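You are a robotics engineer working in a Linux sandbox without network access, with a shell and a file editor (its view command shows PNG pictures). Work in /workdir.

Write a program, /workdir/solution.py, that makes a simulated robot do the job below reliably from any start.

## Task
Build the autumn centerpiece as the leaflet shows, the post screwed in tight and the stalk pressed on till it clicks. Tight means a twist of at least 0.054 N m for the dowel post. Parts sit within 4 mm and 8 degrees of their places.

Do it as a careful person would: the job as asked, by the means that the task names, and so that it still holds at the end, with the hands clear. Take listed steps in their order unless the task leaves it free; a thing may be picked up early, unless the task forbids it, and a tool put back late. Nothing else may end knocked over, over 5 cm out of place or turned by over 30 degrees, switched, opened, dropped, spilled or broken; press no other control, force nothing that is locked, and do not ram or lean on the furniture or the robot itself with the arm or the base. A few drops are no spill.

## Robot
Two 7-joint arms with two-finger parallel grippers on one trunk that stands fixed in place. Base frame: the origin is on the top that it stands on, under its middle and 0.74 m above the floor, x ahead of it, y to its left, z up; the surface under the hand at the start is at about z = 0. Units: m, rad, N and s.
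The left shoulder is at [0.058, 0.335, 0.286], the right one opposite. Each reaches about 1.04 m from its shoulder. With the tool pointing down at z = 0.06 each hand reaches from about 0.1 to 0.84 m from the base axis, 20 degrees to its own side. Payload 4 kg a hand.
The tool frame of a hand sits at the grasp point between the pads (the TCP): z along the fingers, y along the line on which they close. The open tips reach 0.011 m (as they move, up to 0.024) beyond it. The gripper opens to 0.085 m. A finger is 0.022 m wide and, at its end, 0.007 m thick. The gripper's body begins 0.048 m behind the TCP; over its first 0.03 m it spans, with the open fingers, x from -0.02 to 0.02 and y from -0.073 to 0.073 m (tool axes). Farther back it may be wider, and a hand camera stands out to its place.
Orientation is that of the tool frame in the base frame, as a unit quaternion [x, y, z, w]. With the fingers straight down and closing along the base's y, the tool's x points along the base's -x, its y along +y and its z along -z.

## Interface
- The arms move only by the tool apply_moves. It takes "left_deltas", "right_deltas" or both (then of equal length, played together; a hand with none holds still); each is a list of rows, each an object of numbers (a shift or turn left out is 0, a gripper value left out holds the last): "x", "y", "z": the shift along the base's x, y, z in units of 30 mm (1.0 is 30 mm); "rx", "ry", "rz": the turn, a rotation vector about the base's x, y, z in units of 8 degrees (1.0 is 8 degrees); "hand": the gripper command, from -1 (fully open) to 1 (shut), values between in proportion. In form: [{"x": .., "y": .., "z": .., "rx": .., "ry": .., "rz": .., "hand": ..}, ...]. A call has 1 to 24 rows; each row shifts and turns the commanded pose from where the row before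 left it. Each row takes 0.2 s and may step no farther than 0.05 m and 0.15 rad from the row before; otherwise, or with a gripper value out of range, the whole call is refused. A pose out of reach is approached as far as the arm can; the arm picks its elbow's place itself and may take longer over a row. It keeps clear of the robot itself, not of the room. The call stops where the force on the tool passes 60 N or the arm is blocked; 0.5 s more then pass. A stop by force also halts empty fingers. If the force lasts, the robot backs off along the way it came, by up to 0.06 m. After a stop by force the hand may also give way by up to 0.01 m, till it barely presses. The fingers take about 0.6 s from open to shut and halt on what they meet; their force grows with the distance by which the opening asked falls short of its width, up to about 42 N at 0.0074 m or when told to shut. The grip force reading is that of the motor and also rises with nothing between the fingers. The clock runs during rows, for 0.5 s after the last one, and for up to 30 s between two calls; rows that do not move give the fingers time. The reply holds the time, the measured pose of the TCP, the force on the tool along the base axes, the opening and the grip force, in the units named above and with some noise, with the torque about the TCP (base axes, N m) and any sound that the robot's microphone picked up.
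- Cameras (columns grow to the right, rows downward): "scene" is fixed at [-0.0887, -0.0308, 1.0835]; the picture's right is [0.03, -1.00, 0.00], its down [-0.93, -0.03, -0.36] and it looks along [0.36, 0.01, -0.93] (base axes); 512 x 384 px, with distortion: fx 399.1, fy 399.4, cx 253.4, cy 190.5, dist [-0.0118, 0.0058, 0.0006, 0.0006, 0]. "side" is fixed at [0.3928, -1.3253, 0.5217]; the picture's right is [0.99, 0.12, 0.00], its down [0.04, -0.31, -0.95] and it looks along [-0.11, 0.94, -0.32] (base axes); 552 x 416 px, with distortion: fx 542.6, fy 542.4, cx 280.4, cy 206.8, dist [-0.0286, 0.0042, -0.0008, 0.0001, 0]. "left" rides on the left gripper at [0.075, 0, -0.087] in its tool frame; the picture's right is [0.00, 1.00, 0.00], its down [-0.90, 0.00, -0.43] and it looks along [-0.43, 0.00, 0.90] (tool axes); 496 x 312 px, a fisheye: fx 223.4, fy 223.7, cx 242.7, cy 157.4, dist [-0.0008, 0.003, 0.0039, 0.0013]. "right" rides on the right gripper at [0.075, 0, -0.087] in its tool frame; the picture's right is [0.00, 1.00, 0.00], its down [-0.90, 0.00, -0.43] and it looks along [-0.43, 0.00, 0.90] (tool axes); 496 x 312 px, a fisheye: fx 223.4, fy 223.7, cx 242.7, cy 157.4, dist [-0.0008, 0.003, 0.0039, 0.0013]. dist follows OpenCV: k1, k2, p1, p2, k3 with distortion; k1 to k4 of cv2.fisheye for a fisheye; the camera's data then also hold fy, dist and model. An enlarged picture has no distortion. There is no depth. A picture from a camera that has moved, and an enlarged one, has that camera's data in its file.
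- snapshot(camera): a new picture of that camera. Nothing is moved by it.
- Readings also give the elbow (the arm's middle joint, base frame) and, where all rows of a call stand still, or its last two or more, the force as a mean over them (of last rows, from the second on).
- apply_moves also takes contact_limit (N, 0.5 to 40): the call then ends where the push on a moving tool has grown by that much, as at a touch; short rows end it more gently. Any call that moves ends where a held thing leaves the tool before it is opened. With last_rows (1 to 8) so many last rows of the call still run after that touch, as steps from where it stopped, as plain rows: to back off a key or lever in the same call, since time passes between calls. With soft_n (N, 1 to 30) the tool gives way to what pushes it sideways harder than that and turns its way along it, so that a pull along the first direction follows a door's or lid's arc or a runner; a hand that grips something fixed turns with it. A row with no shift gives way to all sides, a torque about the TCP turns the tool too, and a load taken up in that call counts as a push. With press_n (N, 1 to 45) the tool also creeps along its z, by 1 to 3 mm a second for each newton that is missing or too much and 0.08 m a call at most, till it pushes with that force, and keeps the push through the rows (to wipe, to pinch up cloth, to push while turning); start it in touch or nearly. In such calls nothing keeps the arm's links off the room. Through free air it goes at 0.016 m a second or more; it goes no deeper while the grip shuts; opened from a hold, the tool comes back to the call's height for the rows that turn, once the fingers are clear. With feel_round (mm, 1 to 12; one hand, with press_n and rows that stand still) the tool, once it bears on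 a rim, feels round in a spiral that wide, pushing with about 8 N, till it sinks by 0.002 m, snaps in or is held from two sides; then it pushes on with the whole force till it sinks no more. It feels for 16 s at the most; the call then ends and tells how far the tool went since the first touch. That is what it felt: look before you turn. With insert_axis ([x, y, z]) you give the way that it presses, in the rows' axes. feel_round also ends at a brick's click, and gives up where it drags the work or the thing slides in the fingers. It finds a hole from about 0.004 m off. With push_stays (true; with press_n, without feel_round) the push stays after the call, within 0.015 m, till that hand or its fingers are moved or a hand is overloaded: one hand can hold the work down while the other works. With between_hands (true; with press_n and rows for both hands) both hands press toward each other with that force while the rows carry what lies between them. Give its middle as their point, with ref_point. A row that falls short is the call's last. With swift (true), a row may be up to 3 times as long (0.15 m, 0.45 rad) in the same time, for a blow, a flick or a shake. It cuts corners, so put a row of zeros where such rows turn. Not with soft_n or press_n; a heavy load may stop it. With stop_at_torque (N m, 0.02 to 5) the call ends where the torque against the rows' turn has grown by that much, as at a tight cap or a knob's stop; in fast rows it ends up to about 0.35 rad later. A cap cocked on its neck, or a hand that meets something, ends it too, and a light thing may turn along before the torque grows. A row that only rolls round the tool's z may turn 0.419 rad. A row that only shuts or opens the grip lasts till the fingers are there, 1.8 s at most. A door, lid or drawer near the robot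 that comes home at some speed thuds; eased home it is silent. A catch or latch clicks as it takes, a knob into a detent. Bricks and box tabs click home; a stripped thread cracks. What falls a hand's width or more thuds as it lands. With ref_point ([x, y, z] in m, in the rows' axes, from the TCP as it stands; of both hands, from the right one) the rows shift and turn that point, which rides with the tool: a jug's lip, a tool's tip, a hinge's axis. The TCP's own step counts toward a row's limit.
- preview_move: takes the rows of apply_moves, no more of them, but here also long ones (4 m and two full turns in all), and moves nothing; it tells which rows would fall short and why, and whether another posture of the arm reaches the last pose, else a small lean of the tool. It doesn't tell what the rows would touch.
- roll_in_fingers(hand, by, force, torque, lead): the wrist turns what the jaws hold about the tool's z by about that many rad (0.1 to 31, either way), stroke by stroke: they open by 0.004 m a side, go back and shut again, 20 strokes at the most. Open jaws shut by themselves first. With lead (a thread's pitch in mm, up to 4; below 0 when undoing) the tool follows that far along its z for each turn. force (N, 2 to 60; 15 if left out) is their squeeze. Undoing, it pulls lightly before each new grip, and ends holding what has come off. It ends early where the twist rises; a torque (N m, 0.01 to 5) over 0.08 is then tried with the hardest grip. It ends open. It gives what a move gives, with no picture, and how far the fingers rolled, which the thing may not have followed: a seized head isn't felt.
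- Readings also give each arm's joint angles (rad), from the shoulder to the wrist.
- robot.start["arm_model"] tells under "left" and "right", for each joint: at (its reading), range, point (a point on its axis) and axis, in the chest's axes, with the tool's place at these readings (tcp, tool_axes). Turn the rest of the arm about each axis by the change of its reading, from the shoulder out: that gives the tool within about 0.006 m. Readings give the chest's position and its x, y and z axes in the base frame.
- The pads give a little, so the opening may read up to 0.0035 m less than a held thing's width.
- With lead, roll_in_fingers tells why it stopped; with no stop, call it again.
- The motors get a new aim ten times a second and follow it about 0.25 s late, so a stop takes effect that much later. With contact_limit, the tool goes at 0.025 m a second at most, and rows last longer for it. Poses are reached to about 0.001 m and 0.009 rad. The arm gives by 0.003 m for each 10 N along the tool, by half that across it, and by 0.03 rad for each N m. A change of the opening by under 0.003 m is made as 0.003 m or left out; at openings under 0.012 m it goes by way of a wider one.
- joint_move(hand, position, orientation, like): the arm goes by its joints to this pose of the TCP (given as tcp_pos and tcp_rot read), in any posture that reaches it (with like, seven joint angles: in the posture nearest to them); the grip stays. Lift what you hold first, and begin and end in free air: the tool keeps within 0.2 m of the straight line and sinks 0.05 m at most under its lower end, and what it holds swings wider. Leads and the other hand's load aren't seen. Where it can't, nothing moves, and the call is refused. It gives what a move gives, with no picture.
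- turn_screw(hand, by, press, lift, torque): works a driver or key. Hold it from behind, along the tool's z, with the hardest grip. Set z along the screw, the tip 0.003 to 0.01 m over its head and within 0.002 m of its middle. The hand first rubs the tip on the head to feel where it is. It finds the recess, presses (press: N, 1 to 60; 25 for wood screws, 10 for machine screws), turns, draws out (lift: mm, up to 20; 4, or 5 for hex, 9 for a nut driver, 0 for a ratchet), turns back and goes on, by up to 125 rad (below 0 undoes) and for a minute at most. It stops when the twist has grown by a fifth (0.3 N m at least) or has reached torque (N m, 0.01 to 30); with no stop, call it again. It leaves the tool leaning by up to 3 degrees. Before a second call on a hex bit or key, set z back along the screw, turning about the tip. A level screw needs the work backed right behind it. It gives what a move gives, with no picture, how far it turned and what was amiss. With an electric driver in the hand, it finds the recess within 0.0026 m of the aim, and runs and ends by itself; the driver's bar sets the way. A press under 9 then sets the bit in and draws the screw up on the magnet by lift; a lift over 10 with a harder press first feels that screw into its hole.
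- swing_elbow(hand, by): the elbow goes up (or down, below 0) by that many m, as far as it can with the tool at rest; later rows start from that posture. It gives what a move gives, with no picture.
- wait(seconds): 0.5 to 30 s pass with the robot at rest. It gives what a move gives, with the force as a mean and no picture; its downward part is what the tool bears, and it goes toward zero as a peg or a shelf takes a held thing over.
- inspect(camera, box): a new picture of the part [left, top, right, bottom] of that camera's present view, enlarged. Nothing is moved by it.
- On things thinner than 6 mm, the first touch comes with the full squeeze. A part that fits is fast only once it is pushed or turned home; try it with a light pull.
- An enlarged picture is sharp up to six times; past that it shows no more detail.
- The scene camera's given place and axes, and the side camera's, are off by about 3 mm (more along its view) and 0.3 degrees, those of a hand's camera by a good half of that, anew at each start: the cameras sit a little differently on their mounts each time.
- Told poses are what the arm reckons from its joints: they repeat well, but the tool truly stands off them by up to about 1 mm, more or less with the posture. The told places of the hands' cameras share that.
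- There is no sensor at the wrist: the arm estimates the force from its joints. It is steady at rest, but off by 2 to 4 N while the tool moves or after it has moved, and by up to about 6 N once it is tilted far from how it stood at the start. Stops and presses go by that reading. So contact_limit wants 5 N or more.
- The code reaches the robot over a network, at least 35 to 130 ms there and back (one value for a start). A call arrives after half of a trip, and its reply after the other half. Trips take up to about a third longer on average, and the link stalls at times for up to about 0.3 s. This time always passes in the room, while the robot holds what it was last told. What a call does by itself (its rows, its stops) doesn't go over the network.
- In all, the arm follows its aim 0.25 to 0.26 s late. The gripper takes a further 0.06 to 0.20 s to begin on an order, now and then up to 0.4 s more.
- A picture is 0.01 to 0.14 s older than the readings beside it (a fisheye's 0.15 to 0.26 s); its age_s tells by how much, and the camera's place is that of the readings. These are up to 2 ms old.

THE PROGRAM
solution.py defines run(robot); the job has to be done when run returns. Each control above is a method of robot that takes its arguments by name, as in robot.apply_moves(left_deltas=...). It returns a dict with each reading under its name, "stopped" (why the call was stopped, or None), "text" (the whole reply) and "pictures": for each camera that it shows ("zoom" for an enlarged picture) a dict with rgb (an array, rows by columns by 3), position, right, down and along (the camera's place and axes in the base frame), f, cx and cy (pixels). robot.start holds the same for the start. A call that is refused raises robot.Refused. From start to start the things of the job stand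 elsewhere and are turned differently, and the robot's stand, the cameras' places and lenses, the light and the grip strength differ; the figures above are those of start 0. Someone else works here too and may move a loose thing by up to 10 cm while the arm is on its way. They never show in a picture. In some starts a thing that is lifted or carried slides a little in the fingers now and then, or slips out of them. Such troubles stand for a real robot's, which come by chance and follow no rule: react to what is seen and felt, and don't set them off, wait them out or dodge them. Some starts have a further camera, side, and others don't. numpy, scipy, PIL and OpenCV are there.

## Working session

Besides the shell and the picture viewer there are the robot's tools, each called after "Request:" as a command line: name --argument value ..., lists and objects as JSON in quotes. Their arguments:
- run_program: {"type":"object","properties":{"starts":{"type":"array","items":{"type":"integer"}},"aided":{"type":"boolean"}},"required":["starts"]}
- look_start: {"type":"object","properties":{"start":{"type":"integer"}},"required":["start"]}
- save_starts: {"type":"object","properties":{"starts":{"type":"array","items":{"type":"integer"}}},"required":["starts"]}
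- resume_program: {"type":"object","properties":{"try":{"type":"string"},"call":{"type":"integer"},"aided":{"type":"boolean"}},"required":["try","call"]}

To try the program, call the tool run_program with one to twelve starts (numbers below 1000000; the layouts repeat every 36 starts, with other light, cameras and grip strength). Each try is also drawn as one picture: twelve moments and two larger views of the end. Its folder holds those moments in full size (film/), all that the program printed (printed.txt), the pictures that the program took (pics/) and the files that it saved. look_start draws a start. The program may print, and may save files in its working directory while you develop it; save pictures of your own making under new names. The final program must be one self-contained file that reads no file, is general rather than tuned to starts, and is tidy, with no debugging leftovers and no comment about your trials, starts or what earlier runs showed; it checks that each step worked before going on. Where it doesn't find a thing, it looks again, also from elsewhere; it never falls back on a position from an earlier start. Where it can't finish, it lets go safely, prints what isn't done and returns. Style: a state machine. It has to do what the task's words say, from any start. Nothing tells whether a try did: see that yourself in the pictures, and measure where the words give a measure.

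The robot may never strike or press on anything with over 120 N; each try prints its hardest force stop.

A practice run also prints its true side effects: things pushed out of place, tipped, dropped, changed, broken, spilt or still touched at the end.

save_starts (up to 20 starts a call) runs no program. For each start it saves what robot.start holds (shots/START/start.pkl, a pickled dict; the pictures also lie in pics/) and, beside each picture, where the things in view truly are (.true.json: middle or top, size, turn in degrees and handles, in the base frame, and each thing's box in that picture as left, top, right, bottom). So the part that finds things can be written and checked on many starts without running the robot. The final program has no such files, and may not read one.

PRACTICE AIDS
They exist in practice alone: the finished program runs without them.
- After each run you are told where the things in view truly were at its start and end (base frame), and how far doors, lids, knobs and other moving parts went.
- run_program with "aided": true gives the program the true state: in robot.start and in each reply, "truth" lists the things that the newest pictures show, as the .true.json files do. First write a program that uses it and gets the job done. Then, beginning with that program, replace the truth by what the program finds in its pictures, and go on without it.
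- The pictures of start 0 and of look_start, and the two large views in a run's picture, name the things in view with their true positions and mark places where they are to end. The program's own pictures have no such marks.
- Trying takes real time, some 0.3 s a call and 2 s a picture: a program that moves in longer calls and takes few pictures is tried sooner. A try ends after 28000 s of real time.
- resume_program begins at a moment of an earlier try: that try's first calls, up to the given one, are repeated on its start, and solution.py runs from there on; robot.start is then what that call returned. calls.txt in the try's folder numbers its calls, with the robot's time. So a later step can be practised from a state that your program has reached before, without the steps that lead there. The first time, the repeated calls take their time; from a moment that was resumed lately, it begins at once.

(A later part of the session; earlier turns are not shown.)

```bash
cd /workdir; wc -l src/*.py; cat src/d2_find.py
```

```text
    93 src/a_geo.py
   164 src/b_kit.py
    59 src/c0_colours.py
   327 src/c_vision.py
   233 src/d1_room.py
   305 src/d2_find.py
   281 src/e_arm.py
   246 src/f_plan.py
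   617 src/g_job.py
  2325 total


# ---------------------------------------------------------------- finding things

SEEN = 0.85             # the least score of a fit that counts as a sighting
SOCKET_CREDIT = 0.15    # for a long part that stands in its block
TRAY_WOOD = (0.47, -0.01, 5.2)      # its warmth, tint and lightness
GRID = 0.004
TABLE_X, TABLE_Y = np.arange(0.0, 0.6, GRID), np.arange(-0.7, 0.62, GRID)


def pad_edges(hand, opening):
    """The edges of the two finger pads that the hand's camera sees."""
    y, z = opening / MM / 2, fingertip(opening) / MM
    lines = [((11, 1.6, -33), (11, 1.6, -5)), ((11, 6.8, -33), (11, 6.8, -5)), ((-11, 0.15, -35), (-11, 0.15, -5)),
             ((11, 2.5, -1.7), (11, 6, -1.7)), ((11, 2.5, -36.1), (11, 6, -36.1)), ((-7, 0, 0), (7, 0, 0))]
    pieces = []
    for line in lines:
        for side in (1, -1):
            start, end = hand.out((np.array(line) + [0, y, z]) * [1, side, 1] * MM)
            pieces.append(make_edges(np.linspace(start, end, 12), unit(end - start), hand.axes[:, 0], 0.0001, False))
    return joined(pieces)


def find_board(kind, pictures, yaws, where=True):
    """A rough pose of a plank or tray: where its outline has its colour inside and not outside."""
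    xs, ys = np.meshgrid(TABLE_X, TABLE_Y, indexing='ij')
    chance = colour_at(np.dstack([xs, ys, np.full_like(xs, kind.height)]), kind.colours, pictures)
    chance = np.nan_to_num(chance - 0.4).astype(np.float32)
    span = GRID * np.arange(-52, 53)
    offsets = np.dstack(np.meshgrid(span, span, indexing='ij'))
    best = (-np.inf, None)
    for yaw in yaws:
        side = beside(offsets, prism((0, 0), 0, 0, kind.outline.max(0), yaw))
        template = np.where(side < -0.025, 0.3, np.where(side < 0, 1.0, -1.0 * (side < 0.025)))
        match = np.where(where, cv2.filter2D(chance, -1, template, borderType=cv2.BORDER_CONSTANT), -np.inf)
        if match.max() > best[0]:
            best = (match.max(), Pose([xs.flat[match.argmax()], ys.flat[match.argmax()], 0], spin(yaw * UP)))
    return best[1]


def find_tray(side, pictures):
    rough = find_board(TRAY, pictures, [0.0], TABLE_Y > 0 if side == 'left' else TABLE_Y < 0)
    return fit_part(TRAY, rough, freedom((5, 5, 0), (0, 0, 1.2)), pictures)


def colour_cast(tray, pictures):
    """By how much a tray's wood looks other than it should in the pictures of one camera."""
    spread = np.random.default_rng(0).uniform([-0.13, -0.1, TRAY.height], [0.13, 0.1, TRAY.height], (400, 3))
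    points, looks = tray.out(spread), []
    for picture in pictures:
        shown = sample(picture.looks() + picture.cast, picture.project(points)[None] / 2)[0]
        looks += list(shown[picture.shows(points)])
    return np.r_[np.median(looks, 0)[:3] - TRAY_WOOD, 0] * [0.6, 1, 0.7, 0] if looks else 0.0


def find_plank(pictures):
    """Both ways round are tried; the holes tell them apart."""
    rough = find_board(PLANK, pictures, np.arange(0, 180, 4) * DEG)
    rough = fit_part(PLANK, rough, freedom((5, 5, 0), (0, 0, 2)), pictures).pose
    fits = [fit_part(PLANK, rough @ Pose([0, 0, 0], spin(yaw * UP)), freedom((1, 1, 0), (0, 0, 0.3)), pictures)
            for yaw in (0.0, np.pi)]
    return max(fits, key=lambda found: found.support)


def find_leaflet(room, pictures):
    """The leaflet leans back from behind the trays."""
    x = np.mean([tray.p[0] for tray in room.trays.values()]) + 0.16
    zs, ys = np.meshgrid(np.arange(0.01, 0.16, GRID), TABLE_Y, indexing='ij')
    chance = np.nan_to_num(colour_at(np.dstack([x + zs / LEAFLET_SLOPE, ys, zs]), LEAFLET.colours, pictures) - 0.25)
    y = TABLE_Y[ndimage.uniform_filter1d(chance.sum(0), int(2 * LEAFLET.radius / GRID), mode='constant').argmax()]
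    rough = Pose([x, y, 0])
    found = fit_part(LEAFLET, rough @ SHEET, freedom((10, 8, 0), (0, 0, 2)), pictures, rough.p)
    return found.pose @ SHEET.inverse() if found.support > 0.6 else rough


@dataclass
class Spot:
    """A patch of a kind's colour and size in a picture."""
    strength: float
    picture: Picture
    pixel: np.ndarray

    def at(self, room, height):
        """The point that it shows, so high over the table or whatever lies there."""
        floor = room.floor(self.picture.at_height(self.pixel, height + TRAY.height / 2))
        return self.picture.at_height(self.pixel, height + floor)

    def shows(self, part):
        eye = self.picture.camera.p
        return part.covers(eye, self.picture.at_height(self.pixel[None], 0.0))[0]


def patches(kind, picture):
    """A small map that peaks on patches of the kind's colour and size, its scale to the picture, and that size."""
    zoom = 400 / picture.scale(picture.focus)
    chance = cv2.resize(picture.colour(kind.colours), None, fx=zoom, fy=zoom, interpolation=cv2.INTER_AREA)
    blur = 400 * np.sqrt(kind.body.var(0).sum() / 3) * 1.4
    return cv2.GaussianBlur(chance, (0, 0), blur) - cv2.GaussianBlur(chance, (0, 0), 2 * blur), zoom, blur


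def spots(kind, pictures, room):
    """Where the kind may be, the likeliest place first."""
    found = []
    for picture in pictures if kind.colours else ():
        patch, zoom, blur = patches(kind, picture)
        for row, column in np.argwhere((patch > 0.08) & (patch == ndimage.maximum_filter(patch, 7))):
            pixel = (np.array([column, row]) + 0.5) / zoom - 0.5
            inset = min(*pixel, *(picture.size - pixel)) * zoom / (2.5 * blur)
            found.append(Spot(patch[row, column] * min(inset, 1), picture, pixel))
    kept = []
    for spot in sorted(found, key=lambda spot: -spot.strength):
        point = spot.at(room, kind.bulk[2])
        on_table = -0.06 < point[0] < 0.66 and abs(point[1]) < 0.75
        printed = kind.bulk[2] < 0.025 and spot.shows(Part(LEAFLET, room.leaflet @ SHEET))
        if on_table and not printed and spot.picture.shows(point) and not room.hidden(spot.picture.camera.p, point):
            if all(np.linalg.norm(point - other.at(room, kind.bulk[2])) > 0.025 for other in kept):
                kept.append(spot)
    return kept


def resting_freedom(kind, pose, shift=3.5):
    """The motions that a fit may make from a guess of how a part rests."""
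    turn = (2, 2, 12) if kind.flat else (3, 3, 0) if abs(pose.axis[2]) > 0.99 else (16, 10, 0)
    return np.c_[freedom((shift, shift, shift)), freedom(turn=turn, axes=pose.axes)]


def resting_poses(kind, spot, room, raised):
    """The ways in which the kind may rest at a spot; at a known height it may also lean on something."""
    for lean in kind.rests if raised is None or kind.flat else kind.rests + (40 * DEG, 145 * DEG):
        for yaw in range(0, 180, 30) if kind.flat else [0] if np.sin(lean) < 0.1 else range(0, 360, 45):
            axes = spin(yaw * DEG * UP) @ spin([0, lean, 0])
            bulk = spot.at(room, kind.depth_under(lean)) if raised is None else raised
            yield Pose(bulk - axes @ kind.bulk, axes)


def lookalikes(kind, pose):
    """Poses that show nearly the same flanks: end for end, and farther along the part's length."""
    return [moved(pose, pose.out(kind.bulk), np.r_[share * kind.height * pose.axis, turn * pose.axes[:, 0]])
            for turn in (0, np.pi) for share in np.linspace(-0.18, 0.18, 7)]


def triangulated(kind, spot, pictures):
    """The point on the line of sight to a spot where the other pictures show a like spot."""
    line = spot.picture.at_height(spot.pixel, np.arange(0.0, 0.17, 0.001)[:, None])
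    shown = 0
    for picture in pictures:
        patch, zoom, _ = patches(kind, picture)
        shown += sample(patch, (picture.project(line)[None] + 0.5) * zoom - 0.5)[0] * picture.shows(line)
    return line[shown.argmax()]


def best_views(kind, point, pictures):
    """The pictures that show most of the kind's colour round a point."""
    fills = np.array([fill_of(Part(kind, Pose(point - kind.bulk)), [picture]) for picture in pictures])
    return [pictures[i] for i in np.argsort(-fills)[:3] if fills[i] >= 0.6 * fills.max()]


def likelihood(found):
    """Parts mostly stand quite upright, and seldom on their heads."""
    return found.score + 0.1 * found.pose.axis[2] + 0.04 * (abs(found.pose.axis[2]) > np.cos(1.5 * DEG))


def fit_resting(kind, pose, motions, pictures, room, effort=1.0):
    """A fit that counts for less where nothing would bear the part, or where it would reach under the table."""
    found = fit_part(kind, pose, motions, pictures, blockers=room.blockers(kind, pose.out(kind.bulk)), effort=effort)
    found.support -= np.interp(room.gap_under(Part(kind, found.pose)), (0.003, 0.008), (0, 0.15))
    found.support -= np.interp(-found.pose.out(kind.skin)[:, 2].min(), (0.008, 0.02), (0, 0.4))
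    if kind is POST:
        found.fill = 0.45 * fill_of(Part(replace(POST, colours=('pale', 'cream')), found.pose), pictures)
    return found


def best_fit(kind, guesses, pictures, room, shift=3.5):
    """Tries the guesses roughly, and the best of them well."""
    rough = [fit_resting(kind, pose, resting_freedom(kind, pose, shift), pictures, room, 0.4) for pose in guesses]
    poses = [found.pose for found in sorted(rough, key=likelihood)[-3:]]
    fits = [fit_resting(kind, pose, 0.6 * resting_freedom(kind, pose), pictures, room) for pose in poses]
    for pose in [pose for pose in poses if abs(pose.axis[2]) > 0.97][-1:]:
        axes = leaning(pose.axis * np.sign(pose.axis[2])).T @ pose.axes
        level = Pose(pose.out(kind.bulk) - axes @ kind.bulk, axes)
        fits.append(fit_resting(kind, level, freedom((2, 2, 2), (0.5, 0.5, 4 * kind.flat)), pictures, room))
    return max(fits, key=likelihood)


def fit_at(kind, spot, pictures, room, stereo):
    """The pose that best explains a spot."""
    raised = triangulated(kind, spot, pictures) if stereo else None
    views = pictures if stereo else best_views(kind, spot.at(room, kind.bulk[2]), pictures)
    return best_fit(kind, resting_poses(kind, spot, room, raised), views, room)


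def fit_in_socket(kind, socket, pictures, room):
    views = [picture for picture in pictures if picture.shows(socket.out(kind.bulk))]
    found = fit_part(kind, socket, freedom((2.5, 2.5, 1), (1.2, 1.2, 0)), views, socket.p, room.blockers(kind, socket.p))
    found.support += SOCKET_CREDIT
    return found


def light_bars(picture, room, count):
    """Where a picture shows a light bar of the post's size on the table: the pixels of its ends, likeliest first."""
    grid = 0.002
    xs, ys = np.meshgrid(*(np.arange(-0.3, 0.3, grid) + middle for middle in picture.focus[:2]), indexing='ij')
    points = np.dstack([xs, ys, np.full_like(xs, 0.018)])
    light = cv2.GaussianBlur(picture.tones[..., 2], (0, 0), 0.4 * grid * picture.scale(picture.focus))
    light, shown = sample(light, picture.project(points)), picture.shows(points)
    yaws, span, matches = np.arange(0, 180, 3) * DEG, grid * np.arange(-48, 49), []
    for yaw in yaws:
        along = abs(np.add.outer(span * np.cos(yaw), span * np.sin(yaw)))
        across = np.add.outer(-span * np.sin(yaw), span * np.cos(yaw))
        aside = 0.0055 / grid * np.array([-np.sin(yaw), np.cos(yaw)])
        flanks = [ndimage.shift(light, step * aside, order=1, mode='nearest') for step in (1, -1, 1.4, -1.4)]
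        ridge = np.clip(light - np.maximum(np.minimum(*flanks[::2]), np.minimum(*flanks[1::2])), -0.1, 0.25) * shown
        template = np.maximum(1 - abs(across) / grid, 0) * np.where(along < 0.06, 1, -1.0 * (0.075 < along))
        matches.append(cv2.filter2D(ridge, -1, template.astype(np.float32), borderType=cv2.BORDER_CONSTANT))
    match, bars = np.max(matches, 0), []
    peaks = np.argwhere((match > 4) & (match == ndimage.maximum_filter(match, 21)))
    for row, column in sorted(peaks, key=lambda peak: -match[tuple(peak)]):
        middle, along = points[row, column], heading(yaws[np.argmax([one[row, column] for one in matches])])
        if len(bars) < count and not room.hidden(picture.camera.p, middle):
            bars.append(picture.project(middle + np.outer([-0.064, 0.064], along)))
    return bars


def lying_poses(ends, picture, room):
    """The lowest pose, either way round, in which the post shows with its ends at these pixels."""
    heights = np.arange(POST.radius, 0.08, 0.002)[:, None]
    first, second = (picture.at_height(end, heights) for end in ends)
    lines = np.linspace(first[:, None], second[None], 25)
    clear = (lines[..., 2] - room.floor(lines) > POST.radius - 0.0021).all(0)
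    line = lines.reshape(25, -1, 3)[:, np.where(clear, lines[12, ..., 2], np.inf).argmin()]
    return [Pose(line[12] - way * POST.bulk[2], leaning(way)) for way in unit([line[0] - line[-1], line[-1] - line[0]])]


def sightings(kind, pictures, room, count, stereo=False):
    """Fits for the likeliest places of a kind in the pictures, best first."""
    fits = [fit_in_socket(kind, socket, pictures, room) for socket in room.sockets(kind)
            if any(picture.shows(socket.out(kind.bulk)) for picture in pictures)]
    if kind is POST and all(found.score < SEEN for found in fits):
        fits += [best_fit(POST, [guess], pictures if stereo else [picture], room, 5) for picture in pictures
                 for ends in light_bars(picture, room, count) for guess in lying_poses(ends, picture, room)]
    places = [spot for spot in spots(kind, pictures, room) if not any(spot.shows(part) for part in room.built)]
    fits += [fit_at(kind, spot, pictures, room, stereo) for spot in places[:count]]
    return sorted((found for found in fits if found.score > SEEN), key=lambda found: -found.score)


def pinch(kind, view):
    """The point round which a part turns in the fingers."""
    return view.tool.out([0, 0, fingertip(view.opening) - kind.grip_depth])


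def fit_held(kind, guess, view, level, upright, turn, effort=1.5):
    """A fit of a part in the fingers, which may have slid by so many millimetres and turned by so many degrees."""
    motions = np.c_[freedom((level, 0.5, upright), axes=spin(yaw_of(view.tool.axes) * UP)),
                    freedom(turn=(turn, turn, turn * kind.flat), axes=guess.axes)]
    return fit_part(kind, guess, motions, [view], pinch(kind, view), effort=effort)


def find_held(kind, guess, view, anew):
    """The farther a held part seems to have moved, the better it has to show. A new load may lie any way round."""
    fits = [(fit_held(kind, guess.raised(rise), view, *sizes), handicap) for rise, *sizes, handicap in (
        (0, 0.8, 0.8, 1.5, 0), (-0.003, 0.8, 1.5, 1.5, 0.06), (0, 3, 3, 6, 0.1), (0, 8, 8, 15, 0.18))]
    for angle in (-12, -8, -4, 4, 8, 12) if kind in DAHLIAS else ():
        swung = moved(guess, pinch(kind, view), np.r_[0, 0, 0, angle * DEG * view.tool.axes[:, 1]])
        fits.append((fit_held(kind, swung, view, 0.6, 0.6, 1.5), 0.05))
    if anew:
        turns = [view.tool.axes @ [aside, about, 0] * DEG for about in range(-150, 210, 30) for aside in (-20, 20)]
        guesses = [moved(guess, guess.out(kind.bulk), np.r_[0, 0, 0, turn]) for turn in turns]
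        rough = max((fit_held(kind, pose, view, 4, 4, 12, 0.4) for pose in guesses), key=lambda found: found.score)
        fits.append((fit_held(kind, rough.pose, view, 2, 2, 5), 0.18))
    return max(fits, key=lambda pair: pair[0].score - pair[1])[0]


def overlap(part, other, within=0.022):
    return np.linalg.norm(part.pose.out(part.kind.bulk) - other.pose.out(other.kind.bulk)) < within


def news(kind, pictures, room, count):
    """The sightings of a kind at places where nothing is known to lie that explains the pictures as well."""
    alike = [other for other in room.loose + room.mirages if other.kind is kind]
    for found in sightings(kind, pictures, room, count):
        part = Part(kind, found.pose)
        if not any(overlap(part, other) for other in room.built + alike):
            rivals = (best_fit(other.kind, [other.pose], pictures, room) for other in room.loose if overlap(part, other))
            if all(rival.score < found.score - 0.1 for rival in rivals):
                yield found.score, part


def take_stock(wanted, pictures, room):
    """Adds the wanted kinds that the pictures show to the room's loose parts, explaining as many places as it can."""
    fits = [pair for kind in dict.fromkeys(wanted) for pair in news(kind, pictures, room, wanted.count(kind) + 2)]
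    places = []
    for score, part in sorted(fits, key=lambda pair: -pair[0]):
        place = next((place for place in places if any(overlap(part, other) for _, other in place.values())), None)
        if place is None:
            places.append({part.kind: (score, part)})
        else:
            place.setdefault(part.kind, (score, part))
    worth = np.reshape([[place[kind][0] - 0.7 if kind in place else 0 for place in places] for kind in wanted],
                       (len(wanted), len(places)))
    for row, column in zip(*linear_sum_assignment(worth, maximize=True)):
        if worth[row, column] > 0:
            part = places[column][wanted[row]][1]
            room.mirages += [other for other in room.loose if overlap(part, other)]
            room.loose = [other for other in room.loose if not overlap(part, other)] + [part]
```

```bash
cd /workdir; cat src/b_kit.py; cat dev/t19.py
```

```text
# ---------------------------------------------------------------- the kit

@dataclass(eq=False)
class Kind:
    """A sort of thing. Its frame has the origin at its foot and z along its axis."""
    name: str
    colours: tuple               # none where it looks like the table
    profile: np.ndarray          # (height, radius, raggedness) from foot to top
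    rims: np.ndarray             # of its holes: (x, y, z, radius)
    outline: np.ndarray = None   # (x, y) round a flat thing, counterclockwise
    width: float = 0.0           # between the pads
    grip_at: float = 0.0         # height of the grip
    grip_depth: float = 0.0      # of that point behind the fingertips
    tilts: tuple = ()            # of the hand against the axis, best first
    enters: float = 0.0          # how deep it sits in its hole
    rests: tuple = ()            # the leans of its axis at which it may come to rest
    peg: float = 0.0             # the length of a peg of another colour at its foot

    @property
    def flat(self):
        return self.outline is not None

    @property
    def height(self):
        return self.profile[-1, 0]

    @property
    def radius(self):
        return self.profile[:, 1].max()

    @property
    def size(self):
        """The radius of a ball round it."""
        return np.hypot(self.profile[:, 0] - self.height / 2, self.profile[:, 1]).max()

    @cached_property
    def bulk(self):
        """The middle of its volume."""
        heights = np.linspace(0, self.height, 50)
        return np.average(heights, weights=self.radius_at(heights) ** 2) * UP

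    @cached_property
    def body(self):
        """Points spread through its volume."""
        random = np.random.default_rng(0)
        if self.flat:
            return np.c_[self.outline * random.uniform(0.4, 0.85, (len(self.outline), 1)),
                         np.full(len(self.outline), self.height)]
        points = random.uniform([-self.radius, -self.radius, 0], [self.radius, self.radius, self.height], (600, 3))
        return points[np.hypot(points[:, 0], points[:, 1]) < 0.85 * self.radius_at(points[:, 2])]

    @cached_property
    def skin(self):
        """The points of its surface that it may rest on."""
        if self.flat:
            return np.vstack([np.c_[self.outline, np.zeros(len(self.outline))], [0, 0, 0]])
        return np.vstack([z * UP + r * heading(np.arange(16) * np.pi / 8) for z, r, _ in self.profile])

    def radius_at(self, heights):
        return np.interp(heights, self.profile[:, 0], self.profile[:, 1], left=0, right=0)

    def depth_under(self, lean):
        """How far it reaches below the middle of its volume when its axis leans so."""
        z, r, _ = self.profile.T
        return ((self.bulk[2] - z) * np.cos(lean) + r * np.sin(lean)).max()


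def make_kind(name, colours, profile, rims=(), outline=None, grip=(0, 0, 0), tilts=(), enters=0, rests=(0, 90), peg=0):
    profile = np.array([(*row, 0.2)[:3] for row in profile]) * MM
    return Kind(name, tuple(colours.split()), profile, np.reshape(rims, (-1, 4)) * MM,
                None if outline is None else np.array(outline) * MM, *np.array(grip) * MM,
                tuple(np.multiply(tilts, DEG)), enters * MM, tuple(np.multiply(rests, DEG)), peg * MM)


def pumpkin(name, colours, radius, height, tilts):
    shape = [(0, 0.42), (0.02, 0.58), (0.08, 0.74), (0.18, 0.88), (0.33, 0.97), (0.5, 1.0)]
    shape += [(1 - z, r) for z, r in shape[-2::-1]]
    return make_kind(name, colours, [(z * height, r * radius * 0.98, 0.022 * radius) for z, r in shape],
                     [(0, 0, z, r) for z, r in ((0, 6.5), (1, 5.5), (height - 1, 5.5), (height, 6.5))],
                     grip=(2 * radius, height / 2, 8), tilts=tilts, rests=(0, 28, 75))


def leaf(name, colour, length, width):
    share = np.linspace(0, 1, 57)[:-1]
    lobes = np.sin(np.pi * share) ** 0.78 * (0.845 + 0.155 * abs(np.sin(7 * np.pi * share)))
    edge = np.c_[(length + 1.6) * (0.5 - share), (width + 1.6) / 2 * lobes]
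    return make_kind(name, colour, [(0, length / 2), (5, length / 2)], [(0, 0, 0, 5.35), (0, 0, 5, 5.35)],
                     np.vstack([edge, -edge]), (width, 2.5, 4), (-24, -22, 34, 38, 44), rests=(0,))


def dahlia(colour):
    profile = [(0, 2.4), (0.6, 3), (38, 3), (42, 5, 1), (44.5, 14.5, 2), (47, 18, 2), (53.5, 15.8, 1.5),
               (57.7, 10.8, 1.2), (60.3, 4.5, 1.2), (62, 0.5, 1.2)]
    return make_kind(f'{colour} dahlia', colour, profile, grip=(41, 50, 8), tilts=ANY_TILT, enters=16,
                     rests=(0, 70, 180), peg=38)


def board(name, colour, length, width, height, corner, rims=()):
    angles = np.linspace(0, np.pi / 2, 6)
    quarter = np.c_[length / 2 - corner + corner * np.cos(angles), width / 2 - corner + corner * np.sin(angles)]
    half = np.vstack([quarter, quarter[::-1] * [-1, 1]])
    return make_kind(name, colour, [(0, length / 2, 0.5), (height, length / 2, 0.5)], rims, np.vstack([half, -half]),
                     (width, 0, 0))


ANY_TILT = (20, 30, 10, 40, 0, 46, -15, -30, -40, -46, 55, -55, -65, 65, -75, -90)
POST = make_kind('post', '', [(0, 2.4), (0.6, 3), (10, 3), (10.01, 5), (137, 5, 0.35), (138, 4.2)],
                 grip=(10, 124, 14), tilts=(0,), enters=10, peg=10)
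LARGE_LEAF, SMALL_LEAF = leaf('large leaf', 'green', 92, 48), leaf('small leaf', 'coral', 78, 40)
ORANGE = pumpkin('orange pumpkin', 'orange', 29, 42, (-24, 32, 38, -20, 44))
LILAC = pumpkin('lilac pumpkin', 'lilac', 24, 35, (20, 30, 10, 40, 0, -10, -20, -30, 46, -40))
CREAM = pumpkin('cream pumpkin', 'cream paper', 19, 28, ANY_TILT)
STALK = make_kind('stalk', 'olive', [(0, 10.3), (21, 7), (30.5, 7.5)], [(0, 0, 0, 6)],
                  grip=(15, 20, 8), tilts=(-75, -60, -90, -45, -30, 30, 45, 60, 75, 90, 10, -105), enters=11,
                  rests=(0, 97, 180))
CONE = make_kind('cone', 'scales', [(0, 3.4), (0.6, 4), (17, 4), (17.01, 6, 1), (20, 11, 1), (24, 17, 1),
                                    (31, 20.3, 1), (41, 20.3, 1), (48, 18, 1), (55, 14.7, 1), (64, 8.3, 1),
                                    (68, 3.5, 1), (69, 1, 1)],
                 grip=(42.5, 32, 8), tilts=(30, 20, 40, 46, 55, 65, 10, 0) + ANY_TILT[6:], enters=17,
                 rests=(0, 104, 65), peg=17)
HOLDER = make_kind('holder', 'brass glare', [(0, 11.4), (0.6, 12), (10, 12), (10.01, 17), (14, 17), (14.01, 14.5),
                                             (28, 14.5), (32, 17)], [(0, 0, 32, 12.3), (0, 0, 31, 11.3)],
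                   grip=(34, 24, 8), tilts=ANY_TILT, enters=10, rests=(0, 90, 180))
RED, YELLOW, PINK = DAHLIAS = dahlia('red'), dahlia('yellow'), dahlia('pink')
CANDLE = make_kind('candle', 'orange', [(0, 9.8), (0.7, 10.5), (98, 10.5), (108, 4), (108.01, 0.6), (116, 0.6)],
                   grip=(21, 78, 10), tilts=ANY_TILT, enters=18)

# The plank's y points to its back. Each hole: x, y, radius at the mouth.
HOLES = {'post': (0, 15, 4.25), 'cone left': (-72, 32, 5.3), 'cone right': (72, 32, 5.3),
         'holder left': (-127.5, 0, 13.3), 'holder right': (127.5, 0, 13.3),
         'dahlia left': (-60, -40, 4.3), 'dahlia middle': (0, -46.5, 4.3), 'dahlia right': (60, -40, 4.3)}
PLANK = board('plank', 'walnut', 320, 130, 31, 22,
              [(0, 15, 31, 7.5)] + [(x, y, 31 - d, r - d) for x, y, r in HOLES.values() for d in (0, 1)])
TRAY = board('tray', 'pale', 280, 220, 9, 12)
LEAFLET = board('leaflet', 'paper cream', 420, 297, 0.5, 1)
POST_BLOCK, CANDLE_BLOCK, PEG_BLOCK, RISER = (board('block', 'pale', side, side, height, 1)
                                              for side, height in ((28, 22), (36, 19), (26, 17), (26, 9)))


@dataclass(eq=False)
class Part:
    kind: Kind
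    pose: Pose

    @property
    def middle(self):
        return self.pose.out([0, 0, self.kind.height / 2])

    def covers(self, eye, points):
        """Whether it stands between the eye and these points."""
        kind, ends = self.kind, self.pose.into(points)
        sight = unit(self.pose.into(eye) - ends)
        if kind.flat:
            crossing = ends + sight * (kind.height - ends[:, 2:]) / np.maximum(sight[:, 2:], 1e-3)
            xs, ys = kind.outline[:len(kind.outline) // 2 + 1][::-1].T
            within = abs(crossing[:, 1]) < np.interp(crossing[:, 0], xs, ys, left=0, right=0)
            return within & (ends[:, 2] < kind.height - 0.0005)
        nearest = ((kind.height / 2 * UP - ends) * sight).sum(1, keepdims=True)
        steps = np.maximum(nearest + np.linspace(-kind.size, kind.size, 40), 0.001)
        line = ends[:, None] + steps[..., None] * sight[:, None]
        radii = kind.radius_at(line[..., 2])
        return ((radii > 0) & (np.hypot(line[..., 0], line[..., 1]) < 1.06 * radii)).any(1)
# the whole locate step on recorded pictures
from rv import *
def err(kind,pose,v):
    m=pose.out([0,0,0.054 if kind is CANDLE else kind.height/2]); c=[t for t in v['truth'] if NAMES.get(t['name']) is kind]
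    if not c: return 0,0,'tilt %.0f'%np.degrees(np.arccos(pose.axis[2]))
    t=min(c,key=lambda t:np.linalg.norm(m-t['centre'])); d=np.linalg.norm(m-t['centre'])*1000; a=np.degrees(np.arccos(pose.axis[2]))
    return d,t['tilt'],'%.1f mm %.0f/%d'%(d,a,t['tilt'])
for d in sorted(sum([glob.glob(f'/workdir/runs/{r}*') for r in sys.argv[1].split(',')],[])):
  if not os.path.exists(d+'/rec.pkl'): continue
  R=Rec(d)
  for f in R.fits:
    kind=KINDS[f['kind']]; pose=Pose(*f['pose'])
    if f['tag']=='locate' and len(f['pics'])==2 and sys.argv[2] in kind.name and err(kind,pose,R.pics[f['pics'][1]])[1]>int(sys.argv[3]):
        B=Builder.__new__(Builder); B.views=V=[R[n] for n in f['pics']]; B.room=room=R.room(f['pics'][0])
        part=min((p for p in room.loose if p.kind is kind),key=lambda p:np.linalg.norm(p.pose.out(kind.bulk)-V[0].focus))
        fits=B.seen_near(part,[best_fit(kind,[part.pose],V,room)])
        out=[]
        if fits:
            a=max(fits,key=likelihood); b=max(a,best_fit(kind,lookalikes(kind,a.pose),V,room),key=likelihood)
            out=['%.2f'%a.score,err(kind,a.pose,V[-1].v)[2],'-> %.2f'%b.score,err(kind,b.pose,V[-1].v)[2]]
        print(d[-11:],f['pics'][0],kind.name,'prior',err(kind,part.pose,V[-1].v)[2],'|',*out,flush=True); R.cache.clear()
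```

```bash
cd /workdir; sed -n 1,330p src/g_job.py
```

```text
# ---------------------------------------------------------------- the job

@dataclass
class Step:
    kind: Kind
    hole: str
    foot: float     # the height of its foot when it sits
    guide: Kind     # what it goes into or onto

    @property
    def name(self):
        return f'{self.kind.name} at {self.hole}'

    @property
    def mouth(self):
        """The height of its foot when it begins to enter."""
        return {PLANK: 0.031, POST: 0.159, HOLDER: 0.053}[self.guide]

    def seat(self, room):
        return room.plank @ Pose([HOLES[self.hole][0] * MM, HOLES[self.hole][1] * MM, self.foot])


STEPS = [Step(kind, hole, foot * MM, guide) for kind, hole, foot, guide in (
    (POST, 'post', 21, PLANK), (LARGE_LEAF, 'post', 31, POST), (ORANGE, 'post', 36, POST),
    (SMALL_LEAF, 'post', 78, POST), (LILAC, 'post', 83, POST), (CREAM, 'post', 118, POST), (STALK, 'post', 146, POST),
    (CONE, 'cone left', 14, PLANK), (CONE, 'cone right', 14, PLANK),
    (HOLDER, 'holder left', 21, PLANK), (HOLDER, 'holder right', 21, PLANK),
    (YELLOW, 'dahlia middle', 15, PLANK), (RED, 'dahlia left', 15, PLANK), (PINK, 'dahlia right', 15, PLANK),
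    (CANDLE, 'holder left', 35, HOLDER), (CANDLE, 'holder right', 35, HOLDER))]
TRIES = 10                       # troubles that one step may run into
CAUGHT, ENTERED = 0.001, 0.005   # how deep a part is in its hole's chamfer, and in the hole
NUDGES = [(0.0, 0.0)] * 2 + [radius * heading(np.array(angle * DEG))[:2] for radius, angles in
                             ((1.5 * MM, (0, 180, 60, 240, 120, 300)), (3 * MM, (0, 180, 90, 270))) for angle in angles]


class PlankMoved(Trouble):
    """What a part is to enter wasn't seen at its place."""


class PartMoved(Trouble):
    """A part wasn't seen between the open fingers."""


class Builder:
    """The state machine. Each state is a method that does its part and returns the next state."""

    def __init__(self, robot):
        self.robot, self.room = robot, Room()
        self.left, self.right = Arm(robot, 'left'), Arm(robot, 'right')
        self.left.other, self.right.other = self.right, self.left
        self.arm = self.right
        self.todo, self.random = list(STEPS), np.random.default_rng(0)
        self.trouble, self.troubles = None, 0      # the last one, and how many there were in this step
        self.part = None             # the loose part that is next
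        self.steady = False          # whether a second close look found it unmoved
        self.last_seen = None        # the point from which it went missing
        self.views = []              # close pictures of it, later of where it is to go
        self.rim_offset = 0.0        # how much higher than it is the hand's camera sees that place
        self.pick = self.place = None
        self.stopover = None         # where it is to be set down first, if anywhere
        self.regrip_at = 0           # the count of troubles at which the present grip is given up
        self.doubted = []            # steps whose parts may have been disturbed since

    def run(self):
        state = self.calibrate
        while state is not None and self.troubles <= 2 * TRIES:
            try:
                state = state()
            except (Trouble, ValueError, self.robot.Refused) as trouble:
                print(f'{state.__name__}: {trouble}')
                self.trouble, self.troubles = trouble, self.troubles + 1
                state = self.recover if self.troubles < 2 * TRIES else self.abandon
        for step in self.todo:
            print(f'not done: {step.name}')

    @property
    def step(self):
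        return self.todo[0]

    @property
    def seat(self):
        return self.stopover or self.step.seat(self.room)

    # ------------------------------------------------------------ states that find things

    def calibrate(self):
        for arm in (self.left, self.right):
            arm.calibrate()
        return self.survey

    def survey(self):
        """Finds the trays, the plank, the leaflet and the parts from high above."""
        room, shots = self.room, {self.left: [], self.right: []}
        for arm, y in ((self.right, -0.33), (self.left, 0.03), (self.left, 0.24), (self.right, -0.12)):
            shots[arm] += self.look_down(arm, y)
        for arm, beyond, covered in ((self.left, 0.09, 0.34), (self.right, -0.17, 0.38)):
            y = find_tray(arm.side, shots[self.left] + shots[self.right]).pose.p[1] + beyond
            if abs(y) > covered:
                shots[arm] += self.look_down(arm, y)
        pictures = shots[self.left] + shots[self.right]
        for arm in shots:
            arm.cast = colour_cast(find_tray(arm.side, pictures).pose, shots[arm])
            for picture in shots[arm]:
                picture.recast(arm.cast)
        trays, plank = {arm.side: find_tray(arm.side, pictures) for arm in shots}, find_plank(pictures)
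        if plank.score < SEEN or min(found.score for found in trays.values()) < SEEN - 0.15:
            raise Trouble('the plank or a tray was not found')
        room.trays, room.plank = {side: found.pose for side, found in trays.items()}, plank.pose
        room.leaflet = find_leaflet(room, pictures)
        take_stock(self.missing(), pictures, room)
        self.park(self.left)
        return self.choose

    def resurvey(self):
        """Finds the plank anew when a hole or the post wasn't where it should be."""
        room, arm = self.room, self.arm
        pictures = [picture for by in (-0.12, 0.04) for picture in self.look_down(arm, room.plank.p[1] + by * arm.sign)]
        found = find_plank(pictures)
        if found.score > SEEN:
            reversed_ = found.pose.axes[:, 0] @ room.plank.axes[:, 0] < 0
            room.move_plank(found.pose @ Pose([0, 0, 0], spin(np.pi * reversed_ * UP)))
        return self.carry

    def choose(self):
        """Picks the part for the next step; of two alike, the one on the side of its hole."""
        if not self.todo:
            return self.finish
        self.stopover = None
        candidates = [part for part in self.room.loose if part.kind is self.step.kind]
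        if not candidates:
            return self.search
        if self.part not in candidates:
            sides = [step.seat(self.room).p[1] for step in self.todo if step.kind is self.step.kind]
            self.part = max(candidates, key=lambda part: (sides[0] - np.mean(sides)) * part.middle[1])
        return self.locate

    def search(self):
        """Looks for a missing part from one place after another."""
        start = self.seat.p if self.last_seen is None else self.last_seen
        points = [np.array([x, y, 0.02]) for x in (0.1, 0.3, 0.5) for y in np.arange(-0.65, 0.5, 0.22)]
        for point in sorted([np.r_[start[:2], 0.02]] + points, key=lambda point: np.linalg.norm((point - start)[:2])):
            viewpoint = self.viewpoint(point, 0.36, np.roll([0, 15, 30], -self.troubles) * DEG)
            if viewpoint is not None:
                self.arm.travel(viewpoint, self.room, OPEN)
                self.keep_track(self.arm.look(point, 0.25))
                if any(part.kind is self.step.kind for part in self.room.loose):
                    return self.choose
        self.room.mirages.clear()
        raise Trouble(f'the {self.step.kind.name} is nowhere to be seen')

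    def locate(self):
        """Takes the part's exact pose from two close looks."""
        room, part, kind = self.room, self.part, self.part.kind
        point, former = part.pose.out(kind.bulk), replace(part)
        self.views = self.look_twice(part)
        fits = self.seen_near(part, [best_fit(kind, [part.pose], self.views, room)])
        if fits:
            best = max(fits, key=likelihood)
            if best.pose.axis[2] < 0.995:
                best = max(best, best_fit(kind, lookalikes(kind, best.pose), self.views, room), key=likelihood)
            part.pose = best.pose
            self.steady = isinstance(self.trouble, PartMoved) and overlap(part, former, 0.002)
        else:
            room.loose.remove(part)
            room.mirages.append(part)
            self.last_seen = point
        take_stock(self.missing(), self.views, room)
        self.keep_track(self.arm.look(point, 0.2))
        if part not in room.loose:
            raise Trouble(f'the {kind.name} is not where it was')
        return self.plan

    def plan(self):
        """Chooses an arm and a grip that bring the part to its seat, or else to where a better grip is to be had."""
        room, part, seat = self.room, self.part, self.seat
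        arms, good = (self.arm, self.arm.other), grips_of(part.kind)
        for arm in arms:
            if self.adopt(arm, plans(arm, room, part, seat, pick_options(arm, room, part, good)), 12):
                return self.grasp
        picks = {arm: list(pick_options(arm, room, part, grips_of(part.kind, awkward=True))) for arm in arms}
        for limit in (18 + 3 * self.troubles, np.inf):
            for arm in arms:
                direct = [ways for ways in picks[arm] if ways[0].grip.width == part.kind.width]
                if self.adopt(arm, plans(arm, room, part, seat, direct), limit):
                    return self.grasp
            for arm in arms:
                places = stopovers(arm, room, part)
                for stopover in self.random.permutation(places) if self.troubles > 1 else places:
                    ways = [way for way in plans(arm, room, part, stopover, picks[arm][:12]) if way.cost < 2 * limit]
                    rested = Part(part.kind, stopover)
                    onward = (plans(hand, room, rested, seat, pick_options(hand, room, rested, good)) for hand in arms)
                    if ways and (limit == np.inf or any(more and more[0].cost < 12 for more in onward)):
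                        if self.adopt(arm, ways, np.inf):
                            self.stopover = stopover
                            return self.grasp
        return self.drag

    # ------------------------------------------------------------ states that move parts

    def drag(self):
        """Gets a part on which no grip can be had out of its tight spot."""
        room, part = self.room, self.part
        strokes = [(start.cost + 2 * self.troubles * self.random.random(), arm, start, way)
                   for arm in (self.left, self.right) for start, way in drags(arm, room, part)]
        for _, arm, start, way in sorted(strokes, key=lambda stroke: stroke[0])[:8]:
            self.use(arm)
            arm.set_fingers(start.opening)
            if arm.reaches(room, start.pose):
                arm.travel(arm.clear_of(room, start.pose), room)
                arm.go(start.pose, contact_limit=TOUCH)
                arm.set_fingers(0)
                arm.slide(start.pose.shifted(DRAG * way + 0.001 * UP), contact_limit=PUSH)
                arm.set_fingers(start.opening)
                self.doubt_neighbours(part)
                part.pose = part.pose.shifted(arm.pose.p - start.pose.p)
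                break
        raise Trouble(f'the {part.kind.name} lay where it could not be gripped')

    def grasp(self):
        arm, part, kind, pick, point = self.arm, self.part, self.part.kind, self.pick.pose, self.pick.grip.point
        away = unit(UP - pick.axes[:, 1] * pick.axes[2, 1])
        height = max(prism[-1] for prism in part_prisms(part)) - pick.out(hand_balls(OPEN)[:, :3])[:, 2].min()
        arm.travel(pick.shifted(max(height + 0.015, 0.03) * away), self.room, self.pick.opening)
        view, blockers = arm.look(part.middle, kind.size + 0.012), self.room.blockers(kind, part.pose.out(kind.bulk))
        if self.room.in_view(part, view) > 0.4 and not self.steady:
            now = fit_part(kind, part.pose, freedom((3, 3, 0.7)), [view], blockers=blockers)
            if now.score < SEEN - 0.1 or np.linalg.norm(now.pose.p - part.pose.p) > 0.004:
                raise PartMoved(f'the {kind.name} has moved')
            motions = 0.25 * resting_freedom(kind, part.pose)
            pose = fit_part(kind, part.pose, motions, self.views + [view], blockers=blockers).pose
            pick, part.pose = pick.shifted(pose.out(point) - part.pose.out(point)), pose
        arm.go(pick.shifted(0.014 * away), contact_limit=TOUCH)
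        arm.go(pick.shifted(pick.p + 0.014 * away - arm.pose.p), contact_limit=TOUCH)
        tips = pick.out(hand_balls(self.pick.grip.width, tips_only=True)[:, :3])
        spare = (tips[:, 2] - self.room.floor(tips)).min() - 0.0005
        if 0.001 < spare < 0.004:           # a low part is taken as deep as the floor allows
            arm.slide(arm.aim.raised(-spare), contact_limit=TOUCH)
        arm.set_fingers(0)
        if not self.holds_it():
            arm.set_fingers(self.pick.opening)
            raise Trouble(f'the fingers missed the {kind.name}')
        inside = arm.pose.inverse() @ part.pose
        arm.load = Part(kind, inside.shifted([0, -inside.out(point)[1], 0]))
        self.room.loose.remove(part)
        self.regrip_at = self.troubles + 3
        self.doubt_neighbours(part)
        if kind in (POST, STALK) and self.at_seat(part) and self.stopover is None:
            return self.lower if kind is POST else self.press
        arm.go(arm.aim.raised(0.035), 0.01)
        self.see_load(anew=not kind.flat)
        return self.carry

    def carry(self):
        """Brings the part over its place and, on the way, takes two looks at what it is to enter."""
        arm, room = self.arm, self.room
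        self.choose_place()
        if self.stopover is not None:
            arm.travel(arm.clear_of(room, self.place.pose.raised(0.02)), room)
            self.see_load()
            return self.set_down
        self.views = []
        for side in (1, -1):
            for peek in peeks(arm, room, self.entry().raised(0.02), self.mouth(), side)[:9:2]:
                if arm.reaches(room, peek):
                    arm.travel(peek, room)
                    self.views.append(arm.look(self.mouth(), 0.07))
                    break
        self.see_guide(4)
        self.see_load()
        self.choose_place()
        arm.travel(arm.clear_of(room, self.entry().raised(0.014), 0.003), room)
        arm.go(self.entry().raised(0.014), contact_limit=TOUCH)
        return self.insert

    def insert(self):
        """Feels for the hole; where the part does not enter it looks again and tries a little to one side."""
        arm, step = self.arm, self.step
        arm.clicks = 0
        self.views.append(self.see_load())
        self.see_guide(1.5)
        for along, across in NUDGES:
            entry = self.entry()
            if np.linalg.norm(rotvec(entry.axes @ self.place.pose.axes.T)) > 6 * DEG:
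                raise Trouble(f'the {step.kind.name} has turned in the fingers')
            sideways = unit(entry.axes[:, 1] * [1, 1, 0])
            entry = arm.dock(entry.shifted(across * sideways + along * np.cross(UP, sideways)), 0.01, arm.load.pose.p)
            for force in (TOUCH, PUSH, FIRM) if step.kind.peg else (PUSH,):     # harder only once a peg has caught
                self.push(entry.raised(-0.009), 0.0015, force)
                if not CAUGHT < self.depth() < ENTERED:
                    break
            if self.depth() >= ENTERED:
                return self.press if step.kind is STALK else self.lower
            standing = step.guide is not POST and self.depth() < CAUGHT
            if not standing:
                arm.go(arm.aim.raised(0.008))
            self.views.append(self.see_load(standing))
            self.see_guide(1.5)
            if standing:
                arm.go(arm.aim.raised(0.008))
        raise Trouble(f'the {step.kind.name} does not go in')

    def lower(self):
        """Guides the part down till it sits. On the post it may slide the last bit by itself."""
        arm, step, drop = self.arm, self.step, self.place.drop
        for gap, pace in ((0.004, 0.005), (-0.004 if step.kind.enters and not drop else 0.0, 0.002)):
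            down = step.foot + drop + gap - arm.held().pose.p[2]
            if down < -0.001 and self.push(arm.aim.raised(down), pace, PUSH):
                break
        if arm.held().pose.p[2] > step.foot + (0.025 if step.guide is POST else drop + 0.0055):
            self.see_load(standing=step.guide is not POST)
            raise Trouble(f'the {step.kind.name} sticks on its way down')
        if step.kind is not POST:
            return self.release
        return self.screw if arm.pose.axis[2] < -np.cos(3 * DEG) else self.leave

    def screw(self):
        """Turns the post in till the twist holds twice in a row."""
        arm, stops = self.arm, 0
        for _ in range(8):
            by, force, torque = (2, 25, 0.08) if stops else (20, 15, 0.07)
            reply = arm.call('roll_in_fingers', hand=arm.side, by=by, force=force, torque=torque, lead=1.0)
            stops = stops + 1 if 'twist' in (reply['stopped'] or '') else 0
            if stops == 2:
                return self.release
        raise Trouble('the post does not get tight')

    def press(self):
        """Presses the stalk on till it clicks."""
```

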